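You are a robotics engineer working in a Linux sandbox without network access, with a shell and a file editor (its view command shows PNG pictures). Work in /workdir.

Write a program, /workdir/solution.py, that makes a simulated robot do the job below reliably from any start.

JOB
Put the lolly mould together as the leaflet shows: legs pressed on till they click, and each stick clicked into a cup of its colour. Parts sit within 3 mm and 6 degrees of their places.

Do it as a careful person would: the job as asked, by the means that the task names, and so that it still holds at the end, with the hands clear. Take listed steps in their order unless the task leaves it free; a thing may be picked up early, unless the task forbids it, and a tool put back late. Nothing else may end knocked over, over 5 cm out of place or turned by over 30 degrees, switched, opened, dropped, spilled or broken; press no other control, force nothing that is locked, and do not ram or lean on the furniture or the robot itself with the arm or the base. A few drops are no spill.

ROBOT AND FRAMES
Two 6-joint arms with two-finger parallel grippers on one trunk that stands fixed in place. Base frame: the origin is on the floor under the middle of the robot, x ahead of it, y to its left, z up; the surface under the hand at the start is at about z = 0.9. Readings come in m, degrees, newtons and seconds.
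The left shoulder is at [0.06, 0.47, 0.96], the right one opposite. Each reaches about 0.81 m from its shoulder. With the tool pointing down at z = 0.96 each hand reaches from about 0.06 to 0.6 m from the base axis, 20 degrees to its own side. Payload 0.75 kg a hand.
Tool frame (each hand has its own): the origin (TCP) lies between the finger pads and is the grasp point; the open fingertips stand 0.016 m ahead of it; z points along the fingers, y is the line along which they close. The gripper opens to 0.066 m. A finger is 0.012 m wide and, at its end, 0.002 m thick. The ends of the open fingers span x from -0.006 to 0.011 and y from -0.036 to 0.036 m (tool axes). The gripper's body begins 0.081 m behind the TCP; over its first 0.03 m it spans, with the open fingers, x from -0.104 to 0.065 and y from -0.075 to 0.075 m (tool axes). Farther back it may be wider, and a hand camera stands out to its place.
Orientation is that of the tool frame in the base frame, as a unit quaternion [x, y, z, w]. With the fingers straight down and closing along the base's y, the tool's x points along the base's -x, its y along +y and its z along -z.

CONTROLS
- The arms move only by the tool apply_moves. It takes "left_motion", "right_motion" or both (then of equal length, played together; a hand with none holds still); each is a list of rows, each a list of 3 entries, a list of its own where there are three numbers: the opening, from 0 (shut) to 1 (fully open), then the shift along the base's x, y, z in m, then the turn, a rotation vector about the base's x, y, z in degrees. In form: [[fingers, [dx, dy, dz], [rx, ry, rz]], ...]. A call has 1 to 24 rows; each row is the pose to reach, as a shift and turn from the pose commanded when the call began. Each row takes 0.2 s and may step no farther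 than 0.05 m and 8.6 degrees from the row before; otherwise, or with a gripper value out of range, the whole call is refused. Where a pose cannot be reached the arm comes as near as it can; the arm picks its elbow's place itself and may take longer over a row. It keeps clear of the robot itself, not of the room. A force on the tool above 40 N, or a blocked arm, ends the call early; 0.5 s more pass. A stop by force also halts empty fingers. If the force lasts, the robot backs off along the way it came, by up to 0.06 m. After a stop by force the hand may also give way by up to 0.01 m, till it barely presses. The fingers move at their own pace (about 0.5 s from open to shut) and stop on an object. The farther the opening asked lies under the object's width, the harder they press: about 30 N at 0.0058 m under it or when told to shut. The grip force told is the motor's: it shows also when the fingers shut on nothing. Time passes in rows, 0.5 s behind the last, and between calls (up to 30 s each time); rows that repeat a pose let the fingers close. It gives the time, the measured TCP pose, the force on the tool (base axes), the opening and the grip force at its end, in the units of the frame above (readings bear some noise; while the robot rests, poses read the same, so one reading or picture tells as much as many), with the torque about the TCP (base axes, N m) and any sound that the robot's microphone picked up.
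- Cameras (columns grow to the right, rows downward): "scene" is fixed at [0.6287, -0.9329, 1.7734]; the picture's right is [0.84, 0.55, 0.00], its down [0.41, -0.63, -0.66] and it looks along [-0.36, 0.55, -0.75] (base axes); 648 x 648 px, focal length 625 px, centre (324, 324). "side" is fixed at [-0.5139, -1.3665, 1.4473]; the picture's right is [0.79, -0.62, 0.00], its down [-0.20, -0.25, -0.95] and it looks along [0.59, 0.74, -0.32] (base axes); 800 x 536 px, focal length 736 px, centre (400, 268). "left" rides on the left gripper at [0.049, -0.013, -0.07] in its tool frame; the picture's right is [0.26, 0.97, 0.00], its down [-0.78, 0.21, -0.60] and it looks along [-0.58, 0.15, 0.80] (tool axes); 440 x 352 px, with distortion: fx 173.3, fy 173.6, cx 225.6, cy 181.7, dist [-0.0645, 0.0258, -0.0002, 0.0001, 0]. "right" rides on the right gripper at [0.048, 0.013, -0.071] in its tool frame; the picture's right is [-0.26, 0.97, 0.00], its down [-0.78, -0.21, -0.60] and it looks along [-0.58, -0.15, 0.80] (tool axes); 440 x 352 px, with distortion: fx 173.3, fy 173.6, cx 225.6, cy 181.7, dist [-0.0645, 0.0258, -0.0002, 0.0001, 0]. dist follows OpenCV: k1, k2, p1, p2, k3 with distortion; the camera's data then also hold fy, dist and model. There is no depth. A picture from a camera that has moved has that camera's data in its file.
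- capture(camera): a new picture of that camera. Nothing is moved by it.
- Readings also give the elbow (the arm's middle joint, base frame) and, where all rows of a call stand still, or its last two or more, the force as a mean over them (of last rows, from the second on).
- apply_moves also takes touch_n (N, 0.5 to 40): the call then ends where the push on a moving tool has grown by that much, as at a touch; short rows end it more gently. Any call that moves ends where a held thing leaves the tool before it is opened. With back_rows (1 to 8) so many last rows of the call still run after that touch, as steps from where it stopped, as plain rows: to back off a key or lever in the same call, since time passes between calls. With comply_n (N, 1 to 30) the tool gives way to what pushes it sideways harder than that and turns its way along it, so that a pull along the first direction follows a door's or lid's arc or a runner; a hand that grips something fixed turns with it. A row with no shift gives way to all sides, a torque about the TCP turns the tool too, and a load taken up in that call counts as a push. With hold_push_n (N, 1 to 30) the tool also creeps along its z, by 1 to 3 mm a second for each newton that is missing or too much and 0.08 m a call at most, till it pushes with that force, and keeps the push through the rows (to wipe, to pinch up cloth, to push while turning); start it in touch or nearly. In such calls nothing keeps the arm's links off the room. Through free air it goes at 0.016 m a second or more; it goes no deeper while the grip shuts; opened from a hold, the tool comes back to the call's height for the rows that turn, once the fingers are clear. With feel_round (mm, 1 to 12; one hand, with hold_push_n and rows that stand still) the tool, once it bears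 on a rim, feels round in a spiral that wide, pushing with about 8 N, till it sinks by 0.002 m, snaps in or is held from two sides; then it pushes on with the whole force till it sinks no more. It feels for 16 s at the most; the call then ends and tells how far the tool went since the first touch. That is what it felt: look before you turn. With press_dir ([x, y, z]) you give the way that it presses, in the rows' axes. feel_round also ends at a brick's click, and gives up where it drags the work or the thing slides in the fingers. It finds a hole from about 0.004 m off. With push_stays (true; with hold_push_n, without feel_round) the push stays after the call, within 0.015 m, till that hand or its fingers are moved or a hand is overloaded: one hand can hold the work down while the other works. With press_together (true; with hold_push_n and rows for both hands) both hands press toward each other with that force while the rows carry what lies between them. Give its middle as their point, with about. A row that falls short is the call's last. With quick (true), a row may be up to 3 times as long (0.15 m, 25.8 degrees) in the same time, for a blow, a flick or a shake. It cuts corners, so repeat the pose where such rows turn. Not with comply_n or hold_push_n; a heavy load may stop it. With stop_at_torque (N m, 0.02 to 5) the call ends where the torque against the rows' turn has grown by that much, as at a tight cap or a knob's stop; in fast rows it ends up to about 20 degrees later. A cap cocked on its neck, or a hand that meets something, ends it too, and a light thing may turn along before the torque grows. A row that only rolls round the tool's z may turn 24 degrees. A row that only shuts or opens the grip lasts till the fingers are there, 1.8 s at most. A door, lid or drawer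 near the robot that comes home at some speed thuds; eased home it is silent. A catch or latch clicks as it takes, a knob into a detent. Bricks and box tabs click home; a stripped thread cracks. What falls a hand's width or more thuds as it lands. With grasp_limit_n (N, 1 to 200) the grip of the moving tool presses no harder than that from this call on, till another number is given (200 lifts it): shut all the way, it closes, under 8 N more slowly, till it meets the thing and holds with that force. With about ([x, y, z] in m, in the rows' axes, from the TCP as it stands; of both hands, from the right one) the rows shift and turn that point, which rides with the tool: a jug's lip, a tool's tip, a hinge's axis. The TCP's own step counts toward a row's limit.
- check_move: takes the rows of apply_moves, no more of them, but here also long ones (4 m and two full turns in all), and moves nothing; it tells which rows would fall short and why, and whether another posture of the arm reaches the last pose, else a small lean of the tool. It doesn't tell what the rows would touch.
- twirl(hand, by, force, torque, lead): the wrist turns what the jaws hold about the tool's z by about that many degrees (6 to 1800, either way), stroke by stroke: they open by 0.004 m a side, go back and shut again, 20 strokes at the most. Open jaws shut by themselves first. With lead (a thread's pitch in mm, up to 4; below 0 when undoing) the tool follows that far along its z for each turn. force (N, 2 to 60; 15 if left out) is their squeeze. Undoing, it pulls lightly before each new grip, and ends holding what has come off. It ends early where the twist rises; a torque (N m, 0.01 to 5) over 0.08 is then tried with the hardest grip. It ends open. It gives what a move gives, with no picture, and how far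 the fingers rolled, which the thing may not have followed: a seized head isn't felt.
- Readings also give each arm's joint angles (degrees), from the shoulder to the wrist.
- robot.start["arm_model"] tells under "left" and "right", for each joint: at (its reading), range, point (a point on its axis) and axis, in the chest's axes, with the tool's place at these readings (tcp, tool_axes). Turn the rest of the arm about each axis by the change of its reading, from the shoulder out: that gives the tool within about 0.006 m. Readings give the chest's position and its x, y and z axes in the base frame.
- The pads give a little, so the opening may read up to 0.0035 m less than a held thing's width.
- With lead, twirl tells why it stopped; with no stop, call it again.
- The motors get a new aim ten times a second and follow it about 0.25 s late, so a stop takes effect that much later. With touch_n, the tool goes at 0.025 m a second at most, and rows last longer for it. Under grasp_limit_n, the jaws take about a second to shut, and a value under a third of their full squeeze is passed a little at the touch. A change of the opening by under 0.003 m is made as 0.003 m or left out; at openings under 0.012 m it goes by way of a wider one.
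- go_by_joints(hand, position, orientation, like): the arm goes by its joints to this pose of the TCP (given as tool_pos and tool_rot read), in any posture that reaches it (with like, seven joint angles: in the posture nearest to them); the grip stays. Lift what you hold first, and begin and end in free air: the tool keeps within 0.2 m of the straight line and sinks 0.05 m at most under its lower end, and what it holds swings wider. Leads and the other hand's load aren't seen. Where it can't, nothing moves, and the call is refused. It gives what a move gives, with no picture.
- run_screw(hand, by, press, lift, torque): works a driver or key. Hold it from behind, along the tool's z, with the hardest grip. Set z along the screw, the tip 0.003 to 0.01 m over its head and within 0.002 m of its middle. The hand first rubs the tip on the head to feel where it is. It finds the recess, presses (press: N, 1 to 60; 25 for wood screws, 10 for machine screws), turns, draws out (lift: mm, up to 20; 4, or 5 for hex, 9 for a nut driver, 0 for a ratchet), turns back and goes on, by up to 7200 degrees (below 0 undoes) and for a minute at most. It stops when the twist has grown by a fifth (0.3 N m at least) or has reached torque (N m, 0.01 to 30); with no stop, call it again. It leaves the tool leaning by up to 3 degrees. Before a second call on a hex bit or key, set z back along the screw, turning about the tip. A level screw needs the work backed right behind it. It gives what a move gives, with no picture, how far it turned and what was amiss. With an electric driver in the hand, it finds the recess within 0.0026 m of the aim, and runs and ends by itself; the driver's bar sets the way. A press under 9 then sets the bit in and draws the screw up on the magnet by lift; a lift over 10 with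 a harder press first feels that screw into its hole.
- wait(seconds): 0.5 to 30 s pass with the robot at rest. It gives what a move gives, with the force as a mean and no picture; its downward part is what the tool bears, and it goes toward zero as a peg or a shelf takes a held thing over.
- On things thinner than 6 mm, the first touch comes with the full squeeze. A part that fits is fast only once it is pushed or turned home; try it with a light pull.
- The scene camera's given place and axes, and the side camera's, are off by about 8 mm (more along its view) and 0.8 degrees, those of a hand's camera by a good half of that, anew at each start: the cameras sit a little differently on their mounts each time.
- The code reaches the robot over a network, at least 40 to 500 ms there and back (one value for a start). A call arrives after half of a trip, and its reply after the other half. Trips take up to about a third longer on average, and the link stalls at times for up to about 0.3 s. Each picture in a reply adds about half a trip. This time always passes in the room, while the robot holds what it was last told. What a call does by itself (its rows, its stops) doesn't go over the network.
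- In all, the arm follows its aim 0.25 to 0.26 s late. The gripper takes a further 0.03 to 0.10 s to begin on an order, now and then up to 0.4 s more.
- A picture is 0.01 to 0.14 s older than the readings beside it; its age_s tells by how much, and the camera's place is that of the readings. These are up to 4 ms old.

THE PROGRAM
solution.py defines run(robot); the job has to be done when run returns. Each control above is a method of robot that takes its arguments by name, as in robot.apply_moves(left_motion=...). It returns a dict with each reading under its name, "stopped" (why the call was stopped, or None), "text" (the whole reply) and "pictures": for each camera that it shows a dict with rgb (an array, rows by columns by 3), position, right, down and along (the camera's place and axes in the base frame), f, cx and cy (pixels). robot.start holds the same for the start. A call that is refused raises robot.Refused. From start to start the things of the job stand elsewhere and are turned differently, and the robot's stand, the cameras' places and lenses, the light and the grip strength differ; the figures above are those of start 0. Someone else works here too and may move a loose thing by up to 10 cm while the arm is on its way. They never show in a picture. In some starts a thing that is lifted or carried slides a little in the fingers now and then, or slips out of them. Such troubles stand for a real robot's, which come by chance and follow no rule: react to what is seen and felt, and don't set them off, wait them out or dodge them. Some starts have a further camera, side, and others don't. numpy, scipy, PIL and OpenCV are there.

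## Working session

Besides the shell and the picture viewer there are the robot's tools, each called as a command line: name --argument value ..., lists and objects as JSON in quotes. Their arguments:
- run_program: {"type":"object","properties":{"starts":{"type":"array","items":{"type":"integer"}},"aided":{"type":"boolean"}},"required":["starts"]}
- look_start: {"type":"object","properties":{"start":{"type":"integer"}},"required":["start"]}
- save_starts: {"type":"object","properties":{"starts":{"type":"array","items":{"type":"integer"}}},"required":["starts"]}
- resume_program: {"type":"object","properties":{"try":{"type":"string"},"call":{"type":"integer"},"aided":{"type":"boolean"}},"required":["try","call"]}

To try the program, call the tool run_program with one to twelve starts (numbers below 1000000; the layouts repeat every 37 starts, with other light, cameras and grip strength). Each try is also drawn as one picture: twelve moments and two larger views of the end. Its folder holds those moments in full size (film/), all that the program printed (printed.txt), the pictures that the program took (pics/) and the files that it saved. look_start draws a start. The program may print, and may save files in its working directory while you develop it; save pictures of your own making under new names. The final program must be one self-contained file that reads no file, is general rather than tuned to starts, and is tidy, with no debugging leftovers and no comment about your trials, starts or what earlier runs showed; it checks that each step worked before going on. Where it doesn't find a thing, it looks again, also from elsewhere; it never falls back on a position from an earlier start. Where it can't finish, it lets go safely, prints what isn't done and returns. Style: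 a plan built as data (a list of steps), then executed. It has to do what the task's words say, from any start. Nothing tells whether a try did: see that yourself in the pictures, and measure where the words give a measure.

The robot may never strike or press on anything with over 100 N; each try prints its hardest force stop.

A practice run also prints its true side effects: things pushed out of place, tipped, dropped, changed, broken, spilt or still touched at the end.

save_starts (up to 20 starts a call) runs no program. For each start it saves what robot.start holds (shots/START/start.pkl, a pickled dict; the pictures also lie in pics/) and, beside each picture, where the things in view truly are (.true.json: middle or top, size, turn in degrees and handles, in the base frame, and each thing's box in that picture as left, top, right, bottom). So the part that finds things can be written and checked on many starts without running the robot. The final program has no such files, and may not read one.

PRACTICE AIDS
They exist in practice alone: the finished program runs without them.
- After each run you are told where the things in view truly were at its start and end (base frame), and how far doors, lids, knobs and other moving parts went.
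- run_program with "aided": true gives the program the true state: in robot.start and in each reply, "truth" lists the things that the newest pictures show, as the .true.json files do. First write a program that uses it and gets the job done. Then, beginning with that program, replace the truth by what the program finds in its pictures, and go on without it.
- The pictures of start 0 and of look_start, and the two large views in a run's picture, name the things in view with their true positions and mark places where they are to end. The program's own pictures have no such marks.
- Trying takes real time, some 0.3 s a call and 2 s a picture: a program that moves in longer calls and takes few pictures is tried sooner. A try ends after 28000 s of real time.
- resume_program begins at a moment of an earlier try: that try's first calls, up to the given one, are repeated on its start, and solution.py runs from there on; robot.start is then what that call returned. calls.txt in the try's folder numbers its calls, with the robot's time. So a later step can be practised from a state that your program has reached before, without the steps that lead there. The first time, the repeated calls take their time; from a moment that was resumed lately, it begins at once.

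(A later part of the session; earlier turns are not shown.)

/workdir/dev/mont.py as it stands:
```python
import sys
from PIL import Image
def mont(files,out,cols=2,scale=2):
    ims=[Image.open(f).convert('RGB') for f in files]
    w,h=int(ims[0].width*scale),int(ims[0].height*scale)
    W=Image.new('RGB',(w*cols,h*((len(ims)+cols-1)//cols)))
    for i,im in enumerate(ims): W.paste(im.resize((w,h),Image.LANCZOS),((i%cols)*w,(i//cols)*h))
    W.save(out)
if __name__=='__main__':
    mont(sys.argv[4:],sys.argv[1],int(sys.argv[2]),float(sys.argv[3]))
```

```bash
cd /workdir; grep -nE "^(def|class) |^    def " solution.py
```

```text
25:class Failed(Exception):
31:def pose(R=np.eye(3), t=(0, 0, 0)):
38:def rot(vector):
42:def turns(axis, angles):
48:def rotvec(R):
52:def at(x=0.0, y=0.0, z=0.0, yaw=0.0):
56:def shifted(T, shift):
60:def inverse(T):
64:def carry(T, points):
68:def nudge(T, d):
73:def unit(v):
77:def adjoint(T):
83:def turn_onto(a, b):
89:def angle_between(a, b):
93:def yaw_of(T):
97:def stride(A, B, length, angle):
103:def blend(A, B, s):
114:def dotted(a, b, spacing):
118:class Lathe:
121:    def __init__(self, profile, centre=(0, 0), look=None):
131:    def outline(self, eye, step):
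157:    def hides(self, eye, points, grow):
172:    def distance(self, points):
181:class Block:
185:    def __init__(self, corners, spacing=15):
193:    def hides(self, eye, points, grow):
203:    def distance(self, points):
207:class Plate(Block):
210:    def __init__(self, corners, holes, radius):
214:    def hides(self, eye, points, grow):
222:class Edge:
229:    def __init__(self, corners, look, seen="always", closed=True):
236:    def outline(self, eye, step):
248:def box(xs, ys, zs):
252:def rectangle(xs, ys, z):
256:def rounded(half_x, half_y, radius, z):
262:def hole(x, y, z, radius):
289:def part_shapes(kind, look=None, x=0, z=0):
298:def stand_shapes():
305:def kit_shapes():
315:def surrounding_shapes():
321:class Lines:
325:    def __init__(self, pieces):
328:    def outline(self, eye, step):
342:def hand_shapes(gap):
364:def ramp(value, low, high):
368:class View:
371:    def __init__(self, picture):
389:    def project(self, points):
398:    def rays(self, pixels):
405:    def contains(self, pixels, margin=3):
409:    def read(image, pixels):
413:    def field(self, look, blur):
430:    def agreement(self, pixels, normals, looks, blur):
441:    def shows(self, colour, pixels):
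445:    def find_edges(self, pixels, normals, looks, reach):
480:def spread(turn, shift):
485:class Estimate:
488:    def __init__(self):
492:    def add(self, count):
497:    def reset(self, block, cov):
502:    def fade(self, block, kept, sigma):
509:    def measure(self, gains, surprise, sigma):
515:    def saved(self):
518:    def restore(self, saved):
522:class Body:
525:    def __init__(self, estimate, kind, shapes=(), colour=None):
531:    def reshape(self, shapes):
539:    def __str__(self):
542:    def put(self, parent, local, sigma, pivot=None):
547:    def loosen(self, sigma, pivot=None):
552:    def covariance(local, sigma, pivot):
557:    def local(self):
561:    def pose(self):
564:    def off(self, place):
571:    def jacobian(self):
582:def in_sight(view, camera, body, points, screens):
598:class Outline:
601:    def __init__(self, view, camera, body, others, spacing=3.0):
623:    def gains(self):
635:class Fit:
638:    def __init__(self, body, count, hits=0, misses=0, surprise=0.0):
644:    def __bool__(self):
648:def coarse_motion(view, outline, cov, limit):
675:def fit(view, camera, body, others, limit=30):
723:class Chain:
727:    def __init__(self, model, chest):
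739:    def placed(self, angles):
749:    def twists(self, angles):
754:    def load(self, angles):
760:    def solve(self, tools):
790:class Tool(Body):
795:    def __init__(self, estimate, chain, reading):
802:    def gains_at(self, reading):
810:    def moved_to(self, reading):
818:    def local(self):
821:    def jacobian(self):
826:    def reading_for(self, T):
835:class Arm:
838:    def __init__(self, robot, estimate, hand):
853:    def reading_in(self, reply):
856:    def take_in(self, reply):
864:    def capture(self):
873:    def send(self, aims):
894:    def follow(self, path, free=True):
912:    def glide(self, *goals, pace=12 * MM, free=True):
924:    def miss(self, goal):
929:    def settle(self, goal, tolerance):
935:    def grip(self, opening):
940:    def press(self, newtons):
950:def backed(T, distance):
955:def raised(T, height):
960:def hand_at(millimetres):
964:def hand_with(opening):
968:class Room:
971:    def __init__(self, placed):
977:    def from_blocks(self, points):
980:    def gap(self, body, T, counter=True):
988:    def arm_gap(self, arm, T, opening, angles, held=None):
994:def strain(angles, margin):
1000:def crowding(gap, wanted=12 * MM, leeway=0):
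1004:def cheapest(costs, extra, tries=12):
1014:def within_reach(arm, T):
1028:def ways(arm, start, goal):
1030:    def halves(detours):
1043:def free_path(arm, room, goal):
1047:    def gap_at(angles):
1070:class CourseOf:
1073:    def __init__(self, postures):
1076:    def __call__(self, s):
1099:def leaning(heading, lean):
1104:def parking(arm):
1109:def tipped(kind, tilt):
1116:def lying(kind):
1120:def rest_poses(kind, propped=False):
1130:def in_work_area(spot, margin=0):
1134:def far_from(spot, others):
1138:def grid(xs, ys, step):
1142:class World:
1145:    def __init__(self, robot):
1160:    def bodies(self):
1163:    def room(self, *without):
1166:    def other(self, arm):
1169:    def lose(self, body):
1174:    def join(self, leg, x):
1179:    def in_kit(self, point):
1183:    def ground(self, point):
1193:    def travel(self, arm, goal):
1201:    def try_travel(self, arm, goal):
1209:    def park(self, arm):
1213:    def make_way(self, arm, goal):
1221:    def face(self, arm, point, distance, slant=0):
1241:    def inspect(self, arm, point, distance=0.24):
1248:    def fit(self, view, arm, body, limit=30):
1251:    def track(self, view, arm, body):
1272:    def look(self, arm, *parts):
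1284:    def colouring(self, view, arm, part):
1291:    def unexplained(self, view, arm, colour):
1301:    def likeliest(self, view, arm, body, seeds, span):
1315:    def search(self, view, arm, seeds, span, sigma, suits=lambda body, result: result.score > 0.72):
1334:    def search_near(self, view, arm, parts, points, span, propped, patch=None):
1351:    def fill_kit(self, view, arm):
1374:    def patches(self, view, arm, colour):
1385:    def in_full_view(self, view, arm, patch, point):
1392:    def scan(self, view, arm, propped=False):
1404:    def find_large(self, arm, body, middle, height):
1415:    def find_kit(self):
1426:    def find_mould(self):
1441:    def survey(self):
1453:    def hunt(self, wanted, lookouts, propped):
1474:    def find(self, part, point):
1489:class Grip:
1492:    def __init__(self, kind, tool, width, cost=0.0, seats=True):
1498:def grips(kind, leans, width, height, x=0, heading=0, best=32, cost=0.0, seats=True):
1524:class Route:
1527:    def __init__(self, cost=np.inf, arm=None, grip=None, spin=None, then=None, spot=None):
1531:def best_of(routes):
1535:class Planner:
1538:    def __init__(self, world, part, support, seat, seating, leeway):
1546:    def seat_costs(self):
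1550:    def vagueness(self, grip, spin):
1563:    def fitting(self, grip):
1569:    def station(self, arm, grip, place, rise=LIFT, limit=np.inf, extra=lambda spin: 0):
1587:    def pick(self, arm, onward, place, then):
1596:    def handover(self, given):
1624:    def onward(self, place):
1634:    def spots(self, upright):
1650:    def relays(self, upright):
1654:    def set_down(self, arm, grip_costs, spots):
1664:    def from_rest(self):
1677:    def from_hand(self, arm):
1693:class Hands:
1696:    def __init__(self, world):
1701:    def above_ground(self, arm, T):
1706:    def sight(self, arm, part):
1716:    def close_on(self, arm, part, grip, spin):
1739:    def attach(self, arm, part, grip, spin):
1748:    def let_go(self, arm, grip):
1753:    def take(self, arm, part, grip, spin):
1761:    def way_out(self, arm):
1775:    def check_hold(self, arm, *parts):
1787:    def hand_over(self, planner):
1799:    def line_up(self, arm, target, height, tolerance, look):
1811:    def set_down(self, arm, spot):
1827:    def lay_off(self, arm):
1837:    def sort_out(self):
1851:def carrying(arm, place, height):
1858:class Seating:
1861:    def __init__(self, on, z, halts, end, inside, pushes=0, rim=None, vague=None):
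1883:class Step:
1886:    def __init__(self, kind, x=0, colour=None):
1889:    def __str__(self):
1899:class Job:
1902:    def __init__(self, robot):
1907:    def ready(self, step):
1912:    def support(self, step):
1919:    def planner(self, step, part, leeway=True):
1923:    def holder(self):
1926:    def candidates(self, step):
1934:    def choose(self, step, parts):
1946:    def fetch(self, step):
1961:    def observe(self, support):
1975:    def push_home(self, step, support, target, misses):
1999:    def insert(self, step, support, local):
2017:    def withdraw(self, step, support, local):
2028:    def seat(self, step):
2060:    def verify(self, part, support, local):
2073:    def perform(self, step):
2090:    def put_away(self, step, arm):
2101:def run(robot):
```

```bash
cd /workdir/runs/025_start228/pics; python3 ../../../dev/mont.py /workdir/v/m228.png 2 1.5 338_left.png 348_left.png 350_left.png 328_right.png; ls -la 338* 348* ; cat 348_left.json | head -c 600; ls ../film
```

```text
-rw-r--r-- 1 agent agent    279 Jan  1  1970 338_left.json
-rw-r--r-- 1 agent agent 198279 Jan  1  1970 338_left.png
-rw-r--r-- 1 agent agent    278 Jan  1  1970 348_left.json
-rw-r--r-- 1 agent agent 209736 Jan  1  1970 348_left.png
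{"position": [0.2498, 0.0521, 1.1206], "right": [0.259, 0.9655, -0.0288], "down": [0.4158, -0.0845, 0.9055], "along": [0.8717, -0.2466, -0.4233], "f": 173.3, "cx": 225.6, "cy": 181.7, "fy": 173.6, "dist": [-0.0645, 0.0258, -0.0002, 0.0001, 0], "model": "radial", "age_s": 0.107}00_0s.png
01_57s.png
02_96s.png
03_140s.png
04_204s.png
05_304s.png
06_474s.png
07_661s.png
08_864s.png
09_1013s.png
10_1188s.png
11_1333s.png
```

```bash
cd /workdir; sed -n 835,946p solution.py; sed -n 1486,1522p solution.py; sed -n 1690,1850p solution.py
```

```text
class Arm:
    """One arm with its gripper and camera. Poses are true ones unless they are called readings."""

    def __init__(self, robot, estimate, hand):
        start = robot.start
        self.robot, self.hand, self.side = robot, hand, 1 if hand == "left" else -1
        self.chain = Chain(start["arm_model"][hand], pose(np.array(start["chest axes"]).T, start["chest position"]))
        self.tool = Tool(estimate, self.chain, self.reading_in(start))
        self.camera = Body(estimate, "camera")
        picture = start["pictures"].get(hand) or robot.capture(camera=hand)["pictures"][hand]
        axes = Rotation.from_matrix(np.array([picture["right"], picture["down"], picture["along"]]).T).as_matrix()
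        self.camera.put(self.tool, inverse(self.tool.anchor) @ pose(axes, picture["position"]), spread(0.35, 5))
        self.lens = View(picture)
        self.backdrop = np.asarray(picture["rgb"])      # the brightest of its pictures, till the fingers are found in it
        self.lead, self.opening, self.gap, self.clicked = np.zeros(6), FULL_GAP, -1.0, False
        self.held, self.hold = None, None
        self.take_in(start)

    def reading_in(self, reply):
        return pose(Rotation.from_quat(reply[self.hand + "_tool_rot"]).as_matrix(), reply[self.hand + "_tool_pos"])

    def take_in(self, reply):
        self.tool.moved_to(self.reading_in(reply))
        self.angles = self.chain.solve(self.tool.anchor)[0]
        self.force = np.array(reply[self.hand + "_wrist_force"])
        if abs(reply[self.hand + "_finger_gap"] - self.gap) > 0.3 * MM:
            self.gap = reply[self.hand + "_finger_gap"]
            self.tool.reshape(hand_shapes(self.gap))

    def capture(self):
        """A new picture. The first ones also tell where the camera sits, by the open fingers in them."""
        picture = self.robot.capture(camera=self.hand)["pictures"][self.hand]
        if self.backdrop is not None and self.gap > FULL_GAP - 1.5 * MM:
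            self.backdrop = np.maximum(self.backdrop, picture["rgb"])
            if fit(View(dict(picture, rgb=self.backdrop)), self.camera, self.tool, [], 40):
                self.backdrop = None
        return View(picture)

    def send(self, aims):
        """One call that takes the joints' aims through these angles, raised by what the arm sags."""
        poses = [self.chain.placed(aim + self.chain.load(aim) / STIFFNESS)[2] for aim in [self.angles + self.lead] + aims]
        start, *poses = accumulate(poses, lambda A, B: blend(A, B, 1 / max(1, stride(A, B, *LONGEST_ROW))))
        rows = [[float(np.clip(self.opening / FULL_GAP, 0, 1)), (T[:3, 3] - start[:3, 3]).tolist(),
                 (rotvec(T[:3, :3] @ start[:3, :3].T) / DEG).tolist()] for T in poses]
        try:
            reply = self.robot.apply_moves(**{self.hand + "_motion": rows})
        except self.robot.Refused as refusal:
            raise Failed(f"a move was refused: {refusal}")
        for arm in self.pair:
            before = arm.angles
            arm.take_in(reply)
            arm.lead = arm.lead + before - arm.angles
        self.clicked |= any("heard" in line and ("snap" in line or "click" in line) for line in reply["text"].splitlines())
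        self.lead = np.zeros(6) if reply["stopped"] else aims[-1] - self.angles
        if reply["stopped"]:
            raise Failed(f"the {self.hand} arm stopped: {reply['stopped']}")
        if any(arm.held and arm.gap < NO_GAP for arm in self.pair):
            raise Failed("a part has slipped out of the fingers")

    def follow(self, path, free=True):
        """Goes through a list of joint angles. Each joint's aim leads it by the play that its friction makes."""
        path = [self.angles] + list(path)
        poses = [self.chain.placed(angles)[2] for angles in path]
        path = [angles for k in range(1, len(path))
                for angles in np.linspace(path[k - 1], path[k], 2 + int(stride(poses[k - 1], poses[k], 40 * MM, 6.5 * DEG)))[1:]]
        for first in range(0, len(path), 23):
            aims, last, lead = [], self.angles, self.lead
            for angles in path[first:first + 23]:
                play = PLAY + PLAY_PER_LOAD * np.abs(self.chain.load(angles))
                wanted = np.clip(0.7 * lead + 20 * (angles - last), -play, play)
                lead = lead + (wanted - lead) / max(1, np.abs(wanted - lead).max() / (1.2 * DEG))
                aims.append(angles + lead)
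                last = angles
            self.send(aims + aims[-1:])
            if free:
                self.lead = np.clip(0.4 * lead + 0.6 * self.lead, -play, play)

    def glide(self, *goals, pace=12 * MM, free=True):
        """Goes through poses in straight lines, by steps of pace. Not free: it may meet something."""
        readings = [self.tool.anchor]
        for goal in goals:
            start, end = readings[-1], self.tool.reading_for(goal)
            count = 1 + int(stride(start, end, pace, 4 * DEG))
            readings += [blend(start, end, (k + 1) / count) for k in range(count)]
        path, margin = self.chain.solve(np.array(readings[1:]))
        if margin.min() < -15 * DEG:
            raise Failed(f"a pose is out of the {self.hand} arm's reach")
        self.follow(path, free)

    def miss(self, goal):
        """How far the fingers and what they hold are from where they should be."""
        step = inverse(self.tool.pose) @ goal
        return np.linalg.norm(step[:3, 3]) + 0.05 * np.linalg.norm(rotvec(step))

    def settle(self, goal, tolerance):
        """Makes up for a miss, unless the hand rests on something."""
        for _ in range(2):
            if self.miss(goal) > tolerance and self.force[2] < 7:
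                self.glide(goal)

    def grip(self, opening):
        """Opens or shuts the fingers and waits till they rest."""
        self.opening = opening
        self.send([self.angles + self.lead] * 4)

    def press(self, newtons):
        """Pushes straight down, harder row by row."""
        force = -UP * newtons
        start, end = self.lead, self.chain.twists(self.angles).T @ np.r_[np.cross(self.tool.anchor[:3, 3], force), force] / STIFFNESS
        count = 2 + int(np.abs(end - start).max() / (1.5 * DEG))
        self.send([self.angles + start + (end - start) * min(1, (k + 1) / count) for k in range(count + 1)])

OVERHEAD = 95 * MM                      # and by this much to pass over the others


class Grip:
    """A way to hold a part: the tool's pose in the part's frame, with its copies round a round part."""

    def __init__(self, kind, tool, width, cost=0.0, seats=True):
        self.spins = np.array([at(yaw=spin * DEG) for spin in range(0, 360, 360 if kind == "bar" else 15)])
        self.tool, self.tools, self.width, self.cost, self.seats = tool, self.spins @ tool, width, cost, seats
        self.span = min(width + 2 * SLACK, FULL_GAP)


def grips(kind, leans, width, height, x=0, heading=0, best=32, cost=0.0, seats=True):
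    return [Grip(kind, at(x * MM, 0, height * MM) @ leaning(heading * DEG, lean * DEG) @ at(*-PINCH), width * MM,
                 cost + min(((lean - best) / 18) ** 2, 4 + abs(lean) / 30), seats) for lean in leans]


UPRIGHT, SIDEWAYS = (10, 22, 32, 42, 50, 57), (-68, -58, 66, 74, 90, -90)
GRIPS = {
    "leg": grips("leg", UPRIGHT + SIDEWAYS, 18, 70),
    "cup": grips("cup", UPRIGHT + SIDEWAYS, 36, 73),
    "stick": (grips("stick", UPRIGHT, 15, 83) + grips("stick", SIDEWAYS[:4], 15, 83, cost=3)
              + grips("stick", (50, 60, 70, 85, 107, -107), 38.8, 53.8, best=60, seats=False)
              + grips("stick", (75, 90, 107, 125, -90, -107, -125), 6.4, 28, best=100, cost=1, seats=False)),
    # Across its middle, or by an end with one finger in the last hole.
    "bar": (grips("bar", (0, 15, 25, 35, 45), 48, 5, 0, 180, best=25) + grips("bar", (28, 34, 40), 48, 5, 44, 180, best=25, cost=3)
            + [grip for x, heading in product((-143.3, 143.3), (-90, 90))
               for grip in grips("bar", (-12, 0, 12, 24), 35.4, 8.5, x, heading, best=5, seats=False)]),
}
PASSED_ON = ("stick", "bar")            # the parts that have room for both hands

# Where a part may be set down on its way, in the kit's frame (mm).
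STANDING_SPOTS = ([(115, 0, KIT_PLATE), (150, 0, KIT_PLATE), (186, 60, KIT_TOP), (186, 90, KIT_TOP), (175, -52, 0), (225, -45, 0)]
                  + list(product((240, 280, 320, 360), (-25, 5, 45, 85, 125), (0,))))
LYING_SPOTS = [(135, 0, KIT_PLATE), (280, -15, 0), (330, -15, 0), (270, 60, 0)]
BAR_SPOTS = [(0, 0, KIT_BED), (50, 0, KIT_BED), (400, -40, 0)]


# ---------------------------------------------------------------- handling parts

class Hands:
    """Taking, passing on and putting down."""

    def __init__(self, world):
        self.world = world
        self.doubted = None     # a part that has had its look from close by, and is trusted if the next one fails too
        self.aim = np.eye(4)    # the tool pose at which a part was last to be taken or left

    def above_ground(self, arm, T):
        """The tool pose T, raised as far as it takes to keep the fingertips off the ground."""
        lowest = carry(T, hand_with(max(arm.gap, arm.opening)).points)[:, 2].min()
        return raised(T, max(0, self.world.ground(T[:3, 3]) + 2 * MM - lowest))

    def sight(self, arm, part):
        """Makes sure of a part that the hand is about to take. One that was just found anew may stay unseen."""
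        view = self.world.look(arm, part)
        trusted = part is self.doubted and (not part.colour or self.world.colouring(view, arm, part)[1] > 0.75)
        if not view.fits[part] and view.fits[part].count > 24 and not trusted:
            self.doubted = part
            if part is not self.world.other(arm).held:
                self.world.lose(part)
            raise Failed(f"the {part} is not where it was")

    def close_on(self, arm, part, grip, spin):
        """Brings the open fingers round a part and shuts them."""
        def goal():
            return self.above_ground(arm, part.pose @ spin @ grip.tool)
        arm.opening = grip.span
        self.world.travel(arm, backed(goal(), APPROACH))
        for _ in range(3):
            self.sight(arm, part)
            if arm.miss(backed(goal(), APPROACH)) < 9 * MM:
                break
            self.world.travel(arm, backed(goal(), APPROACH))
        self.doubted = None
        if arm.miss(backed(goal(), APPROACH)) > 3 * MM:
            arm.glide(backed(goal(), 0.7 * APPROACH), goal())
        else:
            arm.glide(goal())
        arm.settle(goal(), 3 * MM)
        arm.grip(0)
        if not max(grip.width - 6 * MM, NO_GAP) < arm.gap < grip.width + 3 * MM:
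            self.let_go(arm, grip)
            part.loosen(spread(2, 2))
            raise Failed(f"the fingers missed the {part}")

    def attach(self, arm, part, grip, spin):
        """Notes that the hand has the part, centred between the fingers and flat against them."""
        local = inverse(arm.tool.pose) @ part.pose @ spin
        pinch = carry(grip.tool, PINCH)
        pivot = carry(local, pinch) * [1, 0, 1]
        R = turn_onto(local[:3, :3] @ grip.tool[:3, 1], np.eye(3)[1]) @ local[:3, :3]
        part.put(arm.tool, pose(R, pivot - R @ pinch), spread([1.5, 3, 1.5], [2.5, 0.6, 2.5]), pivot)
        arm.held, arm.hold = part, grip

    def let_go(self, arm, grip):
        arm.held = None
        arm.grip(grip.span)
        arm.glide(backed(arm.tool.pose, APPROACH), pace=15 * MM)

    def take(self, arm, part, grip, spin):
        self.aim = part.pose @ spin @ grip.tool
        self.world.make_way(arm, self.aim)
        self.close_on(arm, part, grip, spin)
        loose = part.parent is None
        self.attach(arm, part, grip, spin)
        arm.glide(self.way_out(arm) if loose else raised(arm.tool.pose, LIFT), pace=9 * MM)

    def way_out(self, arm):
        """Where the tool takes a loose part first: straight up, or aside if the part lies under something."""
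        room, start = self.world.room(arm.tool, arm.held), arm.tool.pose
        lifted = raised(start, LIFT)
        if room.gap(arm.held, lifted @ arm.held.local) > 5 * MM:
            return lifted

        def roominess(goal):
            gaps = [room.arm_gap(arm, blend(start, goal, s), arm.gap, arm.angles, arm.held) for s in np.linspace(0.1, 1, 14)]
            return np.minimum(gaps, 8 * MM).mean() + min(gaps)
        aside = [shifted(start, rot(heading * DEG * UP) @ [65 * MM, 0, rise * MM])
                 for heading in range(0, 360, 15) for rise in (12, 35)]
        return max([lifted] + [T for T in aside if arm.chain.solve(T)[1] > 0], key=roominess)

    def check_hold(self, arm, *parts):
        """Looks at the held part and some others; gives the picture. A part that has slid far needs a new plan."""
        view = self.world.look(arm, *parts)
        part, grip = arm.held, arm.hold
        actual = inverse(part.local)
        pinch, planned = carry(actual, PINCH), carry(grip.tool, PINCH)
        tilt = angle_between(actual[2, :3], grip.tool[2, :3])
        if np.linalg.norm(pinch - planned) > 9 * MM or tilt > 10 * DEG:
            arm.hold = Grip(part.kind, actual, grip.width, seats=grip.seats)
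            raise Failed(f"the {part} has slid in the fingers")
        return view

    def hand_over(self, planner):
        left, right = self.world.arms
        part, given = left.held, left.hold
        _, place, grip, spin = planner.handover(given)
        self.world.make_way(left, place @ given.tool)
        self.world.travel(left, place @ inverse(part.local))
        self.check_hold(left)
        self.close_on(right, part, grip, spin)
        self.attach(right, part, grip, spin)
        self.let_go(left, given)
        self.world.park(left)

    def line_up(self, arm, target, height, tolerance, look):
        """Holds the part at a height (mm) over its place, till it is seen to be within a tolerance (mm) of that."""
        part = arm.held
        look()
        for attempt in range(6):
            beside, above, tilt = part.off(target())
            if max(beside + 0.01 * tilt, (abs(above - height * MM) - 2 * MM) / 2) < tolerance * MM * (1 + attempt / 6):
                break
            arm.glide(carrying(arm, target(), height), pace=8 * MM)
            if beside > 6 * MM:
                look()

    def set_down(self, arm, spot):
        part, self.aim = arm.held, spot @ arm.hold.tool
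        self.world.make_way(arm, self.aim)
        self.world.travel(arm, carrying(arm, spot, 30))
        for attempt in range(3):
            if attempt:
                arm.glide(carrying(arm, spot, 30))
            self.line_up(arm, lambda: spot, 30, 3, lambda: self.check_hold(arm))
            goal = self.above_ground(arm, carrying(arm, spot, -1))
            arm.glide(raised(goal, 14 * MM), goal, pace=7 * MM)
            arm.settle(goal, 3 * MM)
            if arm.tool.pose[2, 3] - goal[2, 3] < 8 * MM:
                break
        part.put(None, at(*(part.pose - spot)[:2, 3]) @ spot, spread([1, 1, 5], [3, 3, 0.5]))
        self.let_go(arm, arm.hold)

    def lay_off(self, arm):
        """Lowers the held part as far as there is room, and lets go."""
        room = self.world.room(arm.tool, arm.held)
        lowered = (raised(arm.tool.pose, -drop) for drop in np.arange(0, 1, 3 * MM))
        with suppress(Failed):
            arm.glide(next(T for T in lowered if room.arm_gap(arm, T, arm.gap, arm.angles, arm.held) < 5 * MM), pace=6 * MM)
        self.world.lose(arm.held)
        with suppress(Failed):
            self.let_go(arm, arm.hold)

    def sort_out(self):
        """After a trouble: notes what has slipped out, and gets each hand clear of what it was at."""
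        for arm in self.world.arms:
            if arm.held:
                arm.held, part = None, arm.held
                arm.grip(0)
                if arm.gap > NO_GAP:
                    arm.held = part
                else:
                    self.world.lose(part)
            if not arm.held and arm.opening == 0:
                self.let_go(arm, arm.hold)
```

View /workdir/v/m228.png

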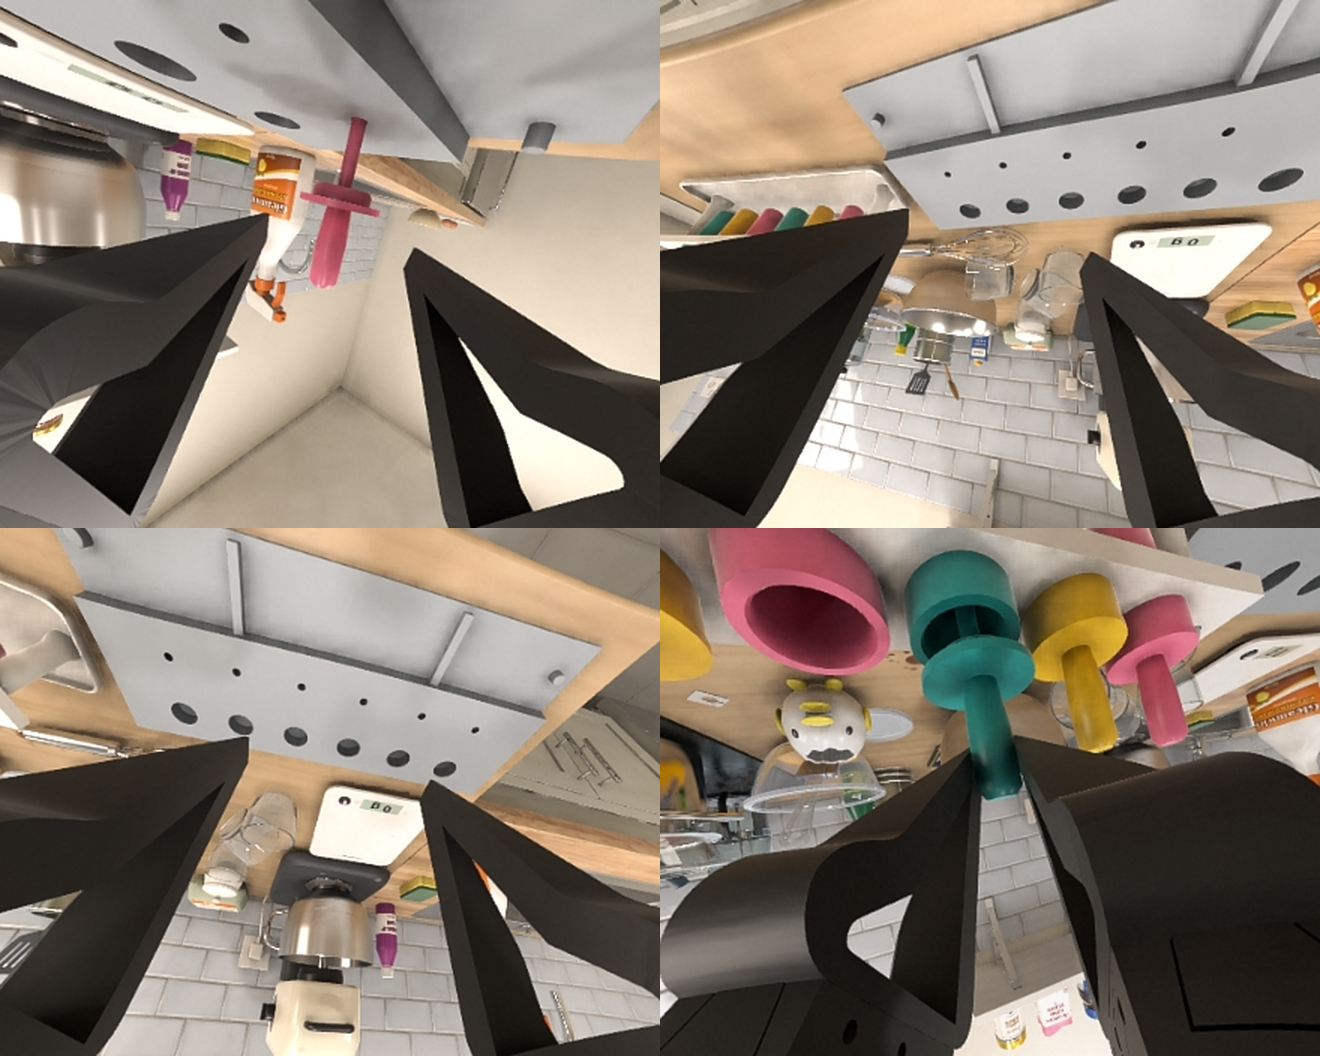

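```bash
cd /workdir; sed -n 947,1132p solution.py; sed -n 1190,1222p solution.py; sed -n 1524,1690p solution.py
```

```text
# ---------------------------------------------------------------- keeping clear

def backed(T, distance):
    """The tool pose T, drawn back along its fingers."""
    return T @ at(z=-distance)


def raised(T, height):
    return at(z=height) @ T


@lru_cache(maxsize=None)
def hand_at(millimetres):
    return Body(Estimate(), "tool", hand_shapes(millimetres * MM))


def hand_with(opening):
    return hand_at(int(round(opening / MM)))


class Room:
    """What is in an arm's way: the counter and some bodies, each with its pose."""

    def __init__(self, placed):
        self.points = np.vstack([carry(T, body.points) for body, T in placed])
        blocks = [shape.planes @ inverse(T) for body, T in placed for shape in body.solids if isinstance(shape, Block)]
        self.planes = np.vstack(blocks)
        self.starts = np.cumsum([0] + [len(planes) for planes in blocks[:-1]])

    def from_blocks(self, points):
        return np.maximum.reduceat(points @ self.planes[:, :3].T + self.planes[:, 3], self.starts, axis=1).min()

    def gap(self, body, T, counter=True):
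        """The distance of a body at pose T from the rest."""
        points = carry(T, body.points)
        gap = min(self.from_blocks(points), points[:, 2].min() - TABLE + 3 * MM if counter else 1.0)
        others = carry(inverse(T), self.points)
        others = others[((others - body.middle) ** 2).sum(1) < (body.radius + 0.05) ** 2]
        return min([gap] + [shape.distance(others).min() for shape in body.solids if len(others)])

    def arm_gap(self, arm, T, opening, angles, held=None):
        forearm = np.linspace(*arm.chain.placed(angles)[0][[2, 4]], 8)
        gap = min(self.gap(hand_with(opening), T), self.from_blocks(forearm) - 40 * MM)
        return min(gap, self.gap(held, T @ held.local)) if held else gap


def strain(angles, margin):
    """How awkward postures are; infinite where they cannot be taken."""
    cost = (np.maximum(0, 15 - margin / DEG) / 8) ** 2 + (angles[..., 3] / (60 * DEG)) ** 2 + (angles[..., 5] / (130 * DEG)) ** 2
    return np.where(margin > 2 * DEG, cost, np.inf)


def crowding(gap, wanted=12 * MM, leeway=0):
    return (3 * max(0, 1 - gap / wanted)) ** 2 if gap + leeway > 0.25 * wanted else np.inf


def cheapest(costs, extra, tries=12):
    """The least total of costs[i] + extra(i) and its index; extra is slow and never negative."""
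    best = (np.inf, None)
    for i in np.argsort(costs)[:tries]:
        if costs[i] >= best[0]:
            break
        best = min(best, (costs[i] + extra(i), i), key=lambda pair: pair[0])
    return best


def within_reach(arm, T):
    """T, drawn toward the shoulder as far as it takes to reach it."""
    for _ in range(15):
        if arm.chain.solve(T)[1] > 0:
            break
        T = shifted(T, 10 * MM * unit((arm.chain.shoulder - T[:3, 3]) * [1, 1, 0]))
    return T


# Ways to leave a pose and to arrive at one: how far the tool is raised, and drawn back along its fingers.
DETOURS = [(0, 0), (0.025, 0), (0.05, 0), (0.01, 0.06), (0.08, 0), (0.12, 0), (0.04, 0.12), (0.18, 0), (0.12, 0.15)]
LOTS = np.random.default_rng(0)


def ways(arm, start, goal):
    """Lists of poses that lead to a goal: the plain ones first, then some that pass a pose drawn by lot."""
    def halves(detours):
        return [[T, within_reach(arm, raised(backed(T, back), rise))] if rise else [T]
                for T, (rise, back) in zip((start, goal), detours)]
    plain = sorted(product(DETOURS, repeat=2), key=np.sum)
    for first, last in map(halves, plain):
        yield first + last[::-1]
    for first, last in map(halves, LOTS.choice(plain, 400)):
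        T = blend(first[-1], last[-1], LOTS.uniform(0.1, 0.9)) @ pose(rot(LOTS.normal(0, 15 * DEG, 3)))
        T = shifted(T, LOTS.normal(0.04 * UP, 0.05))
        if T[0, 3] > 0.15 and arm.chain.solve(T)[1] > 0:
            yield first + [T] + last[::-1]


def free_path(arm, room, goal):
    """Joint angles, row by row, that take the arm to a pose clear of everything, slowly where it is tight; or None."""
    start, opening = arm.tool.pose, max(arm.gap, arm.opening)

    def gap_at(angles):
        T = arm.chain.placed(angles)[2]
        return room.arm_gap(arm, T, opening, angles, arm.held), T
    ends = [gap_at(arm.chain.solve(T)[0]) for T in (start, goal)]
    for vias in ways(arm, start, goal):
        course = CourseOf(arm.chain.solve(np.array(vias))[0])
        marks, s = [], 0.0
        gap, T = ends[0]
        while s < len(vias) - 1:
            ahead = inverse(T) @ arm.chain.placed(course(s + 0.01))[2]
            rate = max(np.linalg.norm(ahead[:3, 3]) / np.clip(5 * MM + 0.6 * gap, 8 * MM, 32 * MM),
                       np.linalg.norm(rotvec(ahead)) / (5.5 * DEG), 0.005)
            s = min(s + 0.01 / rate, np.floor(s) + 1)
            gap, T = gap_at(course(s))
            if gap < min([22 * MM] + [min(0.7 * end, end - 2 * MM) + 0.25 * np.linalg.norm((T - E)[:2, 3]) for end, E in ends]):
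                break
            marks.append(s)
        else:
            readings = [arm.tool.anchor] + [arm.tool.reading_for(T) for T in vias[1:]]
            return list(map(CourseOf(arm.chain.solve(np.array(readings))[0]), marks))
    return None


class CourseOf:
    """Joint angles along straight pieces between postures; piece k runs from k to k + 1."""

    def __init__(self, postures):
        self.postures = postures

    def __call__(self, s):
        k = min(int(s), len(self.postures) - 2)
        return self.postures[k] + (s - k) * (self.postures[k + 1] - self.postures[k])


# ---------------------------------------------------------------- finding things

DOWN = pose(np.diag([-1.0, 1.0, -1.0]))

# The two rims (r, z in mm) on which a round part lies when it is on its side.
RIMS = {"cup": [((10.1, 3.6), (17.8, 64.6))], "leg": [((12, 4.8), (9.1, SHOULDER))],
        "stick": [((19.4, 55.2), (7.5, 91.8)), ((3.3, 1.5), (19.4, DISC))]}

# Where to look for parts, in the kit's frame (mm), and the part of the counter where they may be.
LOOKOUTS = [(60, 70), (-90, 70), (20, 190), (320, 20), (440, 160), (250, 130), (480, 20), (-60, -30), (120, -30), (570, 110)]
WORK_AREA = np.array([(-240, -110), (660, 245)])

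# How far a thing may have moved unseen: as a rule, and now and then. Slides are in the tool's axes.
SLIDES = [spread([0.1, 0.3, 0.1], [0.3, 0.05, 0.3]), spread([1.5, 8, 1.5], [5, 0.5, 5]), spread([3, 20, 3], [8, 1, 8])]
NUDGES = [spread(0.1, [0.2, 0.2, 0.1]), spread([3, 3, 8], [7, 7, 2])]
DRAGS = [spread([0, 0, 0.05], [0.2, 0.2, 0]), spread([0, 0, 1.5], [5, 5, 0])]


def leaning(heading, lean):
    """The tool's turn with its fingers leaning from straight down toward a heading."""
    return at(yaw=heading) @ pose(rot([0, -lean, 0])) @ DOWN


def parking(arm):
    """Where a hand waits, out of the other one's way."""
    return at(0.27, 0.33 * arm.side, TABLE + 0.24) @ leaning(-0.5 * arm.side, 0.15)


def tipped(kind, tilt):
    """A round part with its top tipped toward x and its middle over the origin, touching the ground."""
    R = rot([0, tilt, 0])
    lowest = min(z * np.cos(tilt) - r * np.sin(tilt) for r, z in PROFILES[kind]) * MM
    return pose(R, -(R @ [0, 0, 45 * MM]) * [1, 1, 0] - lowest * UP)


def lying(kind):
    return [tipped(kind, np.pi / 2 - np.arctan2(r1 - r0, z1 - z0)) for (r0, z0), (r1, z1) in RIMS[kind]]


def rest_poses(kind, propped=False):
    """The ways in which a part can rest at the origin: on a level surface, or propped against something."""
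    if kind == "bar":
        return [at(z=z * MM, yaw=yaw * DEG) for yaw in range(-180, 0, 5) for z in ((0, SHOULDER, LEG_TOP) if propped else (0,))]
    if propped and kind != "leg":
        return [at(yaw=yaw) @ tipped(kind, tilt) for tilt in np.arange(0, 181, 18) * DEG
                for yaw in np.linspace(0, 2 * np.pi, 1 + int(20 * np.sin(tilt)), endpoint=False)]
    return [np.eye(4)] * (kind != "stick") + [at(yaw=yaw * DEG) @ T for T in lying(kind) for yaw in range(0, 360, 15)]


def in_work_area(spot, margin=0):
    return (spot > WORK_AREA[0] - margin).all() and (spot < WORK_AREA[1] + margin).all()


    # ------------------------------------------------------------ getting about

    def travel(self, arm, goal):
        """Goes to a pose by a free way. If there is none, the other hand makes room, unless it holds something."""
        other = self.other(arm)
        if self.try_travel(arm, goal):
            return
        if other.held or not self.try_travel(other, parking(other)) or not self.try_travel(arm, goal):
            raise Failed(f"no free way for the {arm.hand} arm")

    def try_travel(self, arm, goal):
        path = free_path(arm, self.room(arm.tool, arm.held), goal) if arm.miss(goal) > 2 * MM else []
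        if path:
            arm.follow(path)
            if arm.held:
                arm.held.loosen(spread([0.3, 2, 0.3], [1.5, 0.2, 1.5]), PINCH)
        return path is not None

    def park(self, arm):
        if arm.side * arm.tool.pose[1, 3] < 0.28 or arm.tool.pose[2, 3] < TABLE + 0.2:
            self.try_travel(arm, parking(arm))

    def make_way(self, arm, goal):
        """Takes the other hand away if it is near the pose where this one is to work, or on the wrong side of it."""
        other, along = self.other(arm), [(0, 0, 0), (0, 0, -0.15)]
        load = carry(arm.held.local, arm.held.points) if arm.held else along
        apart = carry(other.tool.pose, along)[:, None, :2] - carry(goal, np.vstack([along, load]))[:, :2]
        if np.linalg.norm(apart, axis=2).min() < 0.28 or (other.side * apart[..., 1]).min() < 0.1:
            self.park(other)

    def face(self, arm, point, distance, slant=0):
        """Goes where the camera has the point ahead of the fingers, which lean by about slant. Tells whether it could."""
class Route:
    """The first leg of a part's way to its seat: which arm takes it and how, and where it then goes."""

    def __init__(self, cost=np.inf, arm=None, grip=None, spin=None, then=None, spot=None):
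        self.cost, self.arm, self.grip, self.spin, self.then, self.spot = cost, arm, grip, spin, then, spot


def best_of(routes):
    return min(routes, key=lambda route: route.cost, default=Route())


class Planner:
    """Finds how a part can get to its seat: directly, from hand to hand, or by way of a free spot."""

    def __init__(self, world, part, support, seat, seating, leeway):
        self.world, self.part, self.support, self.seat, self.seating = world, part, support, seat, seating
        self.room = world.room(part, world.left.tool, world.right.tool)
        self.leeway = leeway        # whether to make do with less room and reach to spare
        self.handover = lru_cache(maxsize=None)(self.handover)
        self.relays = lru_cache(maxsize=None)(self.relays)

    @cached_property
    def seat_costs(self):
        costs = {grip: grip.cost + self.fitting(grip)[0] for grip in GRIPS[self.part.kind] if grip.seats}
        return {grip: cost for grip, cost in costs.items() if cost < np.inf}

    def vagueness(self, grip, spin):
        """How uncertain the seat's place will be, as the right hand's camera sees it just before the part goes in."""
        world, (height, _) = self.world, self.seating.halts[-1]
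        place = raised(self.seat, height * MM) @ spin
        camera = SimpleNamespace(pose=place @ grip.tool @ world.right.camera.local)
        moved = (self.part, place), (hand_with(grip.width), place @ grip.tool)
        screens = [SimpleNamespace(**vars(body), pose=T) for body, T in moved] + [world.stand, *world.seated]
        info = np.diag(spread(1, 4) ** -2)
        for body in {world.stand, self.support, self.support.parent or world.stand}:
            gains = Outline(world.right.lens, camera, body, screens).gains() @ adjoint(pose(t=self.seat[:3, 3]))
            info = info + gains.T @ gains / 0.5 ** 2 / np.sqrt(max(1, len(gains) / 12))
        return np.sqrt(np.linalg.inv(info).diagonal()[3:5].sum())

    def fitting(self, grip):
        """As station, for the seat."""
        def unseen(spin):
            return min(12, (self.vagueness(grip, spin) / (self.seating.vague * MM)) ** 2) if self.seating.vague else 0
        return self.station(self.world.right, grip, self.seat, self.seating.halts[0][0] * MM, extra=unseen)

    def station(self, arm, grip, place, rise=LIFT, limit=np.inf, extra=lambda spin: 0):
        """The cost of taking or leaving the part at a place with a grip, and the index of the grip's best copy."""
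        tools = place @ grip.tools
        stages = np.array([raised(tools, 4 * MM), backed(tools, APPROACH), raised(tools, rise)])
        angles, margin = arm.chain.solve(stages)
        costs = strain(angles, margin + self.leeway * 5 * DEG).max(0) + 3 * (arm.chain.solve(raised(tools, OVERHEAD))[1] < 0)
        for setback in self.world.setbacks:
            costs = costs + 5 * (np.linalg.norm((tools - setback)[:, :3] * [1, 1, 1, 15], axis=(1, 2)) < 0.4)

        def crowded(i):
            cost = 0
            for k in range(3):
                cost = max(cost, crowding(self.room.arm_gap(arm, stages[k, i], grip.span, angles[k, i]), leeway=self.leeway * 5 * MM))
                if cost == np.inf:
                    return cost
            return cost + extra(grip.spins[i])
        return cheapest(np.where(costs < limit, costs, np.inf), crowded, 24)

    def pick(self, arm, onward, place, then):
        """The best grip for an arm at a place, given what each grip costs from there on."""
        best = Route()
        for grip in sorted(onward, key=onward.get):
            cost, i = self.station(arm, grip, place, limit=best.cost - onward[grip])
            if cost + onward[grip] < best.cost:
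                best = Route(cost + onward[grip], arm, grip, grip.spins[i], then)
        return best

    def handover(self, given):
        """For the left hand's grip: the cost, the part's pose in the air, and the right hand's grip with its spin."""
        world, part = self.world, self.part
        giver = Room([(hand_with(given.width + SLACK), given.tool)])
        takes = [(cost + crowding(giver.gap(hand_with(grip.span), spin @ grip.tool, False), 20 * MM), grip, spin)
                 for grip, cost in self.seat_costs.items() for spin in grip.spins]
        takes = sorted((take for take in takes if take[0] < np.inf), key=lambda take: take[0])[:16]
        if not takes:
            return np.inf, None, None, None
        tilts = [pose(rot([a * DEG, b * DEG, 0])) for a, b in ((0, 0), (20, 0), (-20, 0), (0, 20), (0, -20), (-40, 0), (-30, -25))]
        options = list(product(world.kit.pose[0, 3] + np.array([0.03, 0.08]), (-0.07, 0, 0.07), (0.07, 0.11, 0.15),
                               tilts[:1] if part.kind == "bar" else tilts, range(0, 360, 15)))
        places = np.array([at(x, y, TABLE + z) @ tilt @ at(yaw=yaw * DEG) for x, y, z, tilt, yaw in options])
        left_angles, margin = world.left.chain.solve(np.array([places @ given.tool, backed(places @ given.tool, APPROACH)]))
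        costs = strain(left_angles, margin).max(0) + 10 * (places[:, 2, 3] - TABLE) + 4 * (1 - places[:, 2, 2])
        order = np.argsort(costs)[:500]
        tools = places[order, None] @ np.array([spin @ grip.tool for _, grip, spin in takes])
        angles, margin = world.right.chain.solve(np.array([tools, backed(tools, APPROACH)]))
        costs = strain(angles, margin).max(0) + costs[order, None] + [cost for cost, _, _ in takes]
        which, costs = costs.argmin(1), costs.min(1)

        def crowded(i):
            place, j = places[order[i]], which[i]
            return crowding(min(self.room.gap(part, place), self.room.arm_gap(world.right, tools[i, j], FULL_GAP, angles[0, i, j]),
                                self.room.arm_gap(world.left, place @ given.tool, FULL_GAP, left_angles[0, order[i]])), 35 * MM)
        cost, i = cheapest(costs, crowded, 80)
        return (np.inf, None, None, None) if i is None else (cost, places[order[i]], *takes[which[i]][1:])

    def onward(self, place):
        """The best route from a place that does without setting the part down."""
        route = self.pick(self.world.right, self.seat_costs, place, "seat")
        if route.cost > 4 and self.part.kind in PASSED_ON:
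            reached = [grip for grip in GRIPS[self.part.kind]
                       if not grip.seats and self.station(self.world.left, grip, place)[0] < np.inf]
            costs = {grip: 4 + grip.cost + self.handover(grip)[0] for grip in reached}
            route = best_of([route, self.pick(self.world.left, costs, place, "hand over")])
        return route

    def spots(self, upright):
        """Free places to set the part down, each with a cost for the risk that it tips or rolls off."""
        kit, kind = self.world.kit.pose, self.part.kind
        if kind == "bar":
            spots = [(1.0, at(x * MM, y * MM, z * MM)) for x, y, z in BAR_SPOTS if upright]
        elif upright:
            spots = [(0.0, at(x * MM, KIT_ROWS[kind] * MM, KIT_SOCKET * MM)) for x in KIT_SLOTS[-2:] if kind == "cup"]
            spots += [(1 + max(0, -y / 20), at(x * MM, y * MM, z * MM)) for x, y, z in STANDING_SPOTS if kind != "stick"]
        else:
            spots = [(1.0, at(x * MM, y * MM, z * MM, yaw * DEG) @ lying(kind)[0])
                     for x, y, z in LYING_SPOTS for yaw in range(0, 360, 45)]
        others = self.world.room(self.part, self.world.left.tool, self.world.right.tool, self.world.kit)
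        wanted = (12 if kind == "bar" else 30) * MM
        spots = [(cost + crowding(others.gap(self.part, kit @ spot, False), wanted), kit @ spot) for cost, spot in spots]
        return sorted((spot for spot in spots if spot[0] < np.inf), key=lambda spot: spot[0])

    def relays(self, upright):
        """The free spots, each with the cost of going on from it."""
        return sorted(((cost + self.onward(spot).cost, spot) for cost, spot in self.spots(upright)), key=lambda spot: spot[0])

    def set_down(self, arm, grip_costs, spots):
        """The best grip and spot for an arm to leave the part."""
        best = Route()
        for cost, spot in spots:
            if cost + min(grip_costs.values()) < best.cost:
                route = self.pick(arm, {grip: cost + extra for grip, extra in grip_costs.items()}, spot, "set down")
                if route.cost < best.cost:
                    best, route.spot = route, spot @ route.spin
        return best

    def from_rest(self):
        """The best route for the part from where it is."""
        place = self.part.pose
        best = self.onward(place)
        for upright, arm in product((True, False), self.world.arms):
            if best.cost > (7 if upright and self.part.kind != "bar" else 25) and self.spots(upright):
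                picks = {grip: self.station(arm, grip, place) for grip in GRIPS[self.part.kind]}
                costs = {grip: 4 + grip.cost + cost for grip, (cost, _) in picks.items() if cost < np.inf}
                route = self.set_down(arm, costs, self.relays(upright)) if costs else Route()
                if route.cost < best.cost:
                    best, route.spin = route, route.grip.spins[picks[route.grip][1]]
        return best

    def from_hand(self, arm):
        """The best route for the part as an arm holds it."""
        grip, best = arm.hold, Route()
        if arm is self.world.right and grip.seats:
            cost, i = self.fitting(grip)
            best = best if i is None else Route(cost, arm, grip, grip.spins[i], "seat")
        elif arm is self.world.left and self.part.kind in PASSED_ON:
            best = Route(self.handover(grip)[0], arm, grip, None, "hand over")
        for upright in (True, False):
            if best.cost == np.inf:
                best = self.set_down(arm, {grip: 0}, self.relays(upright))
        return best
```

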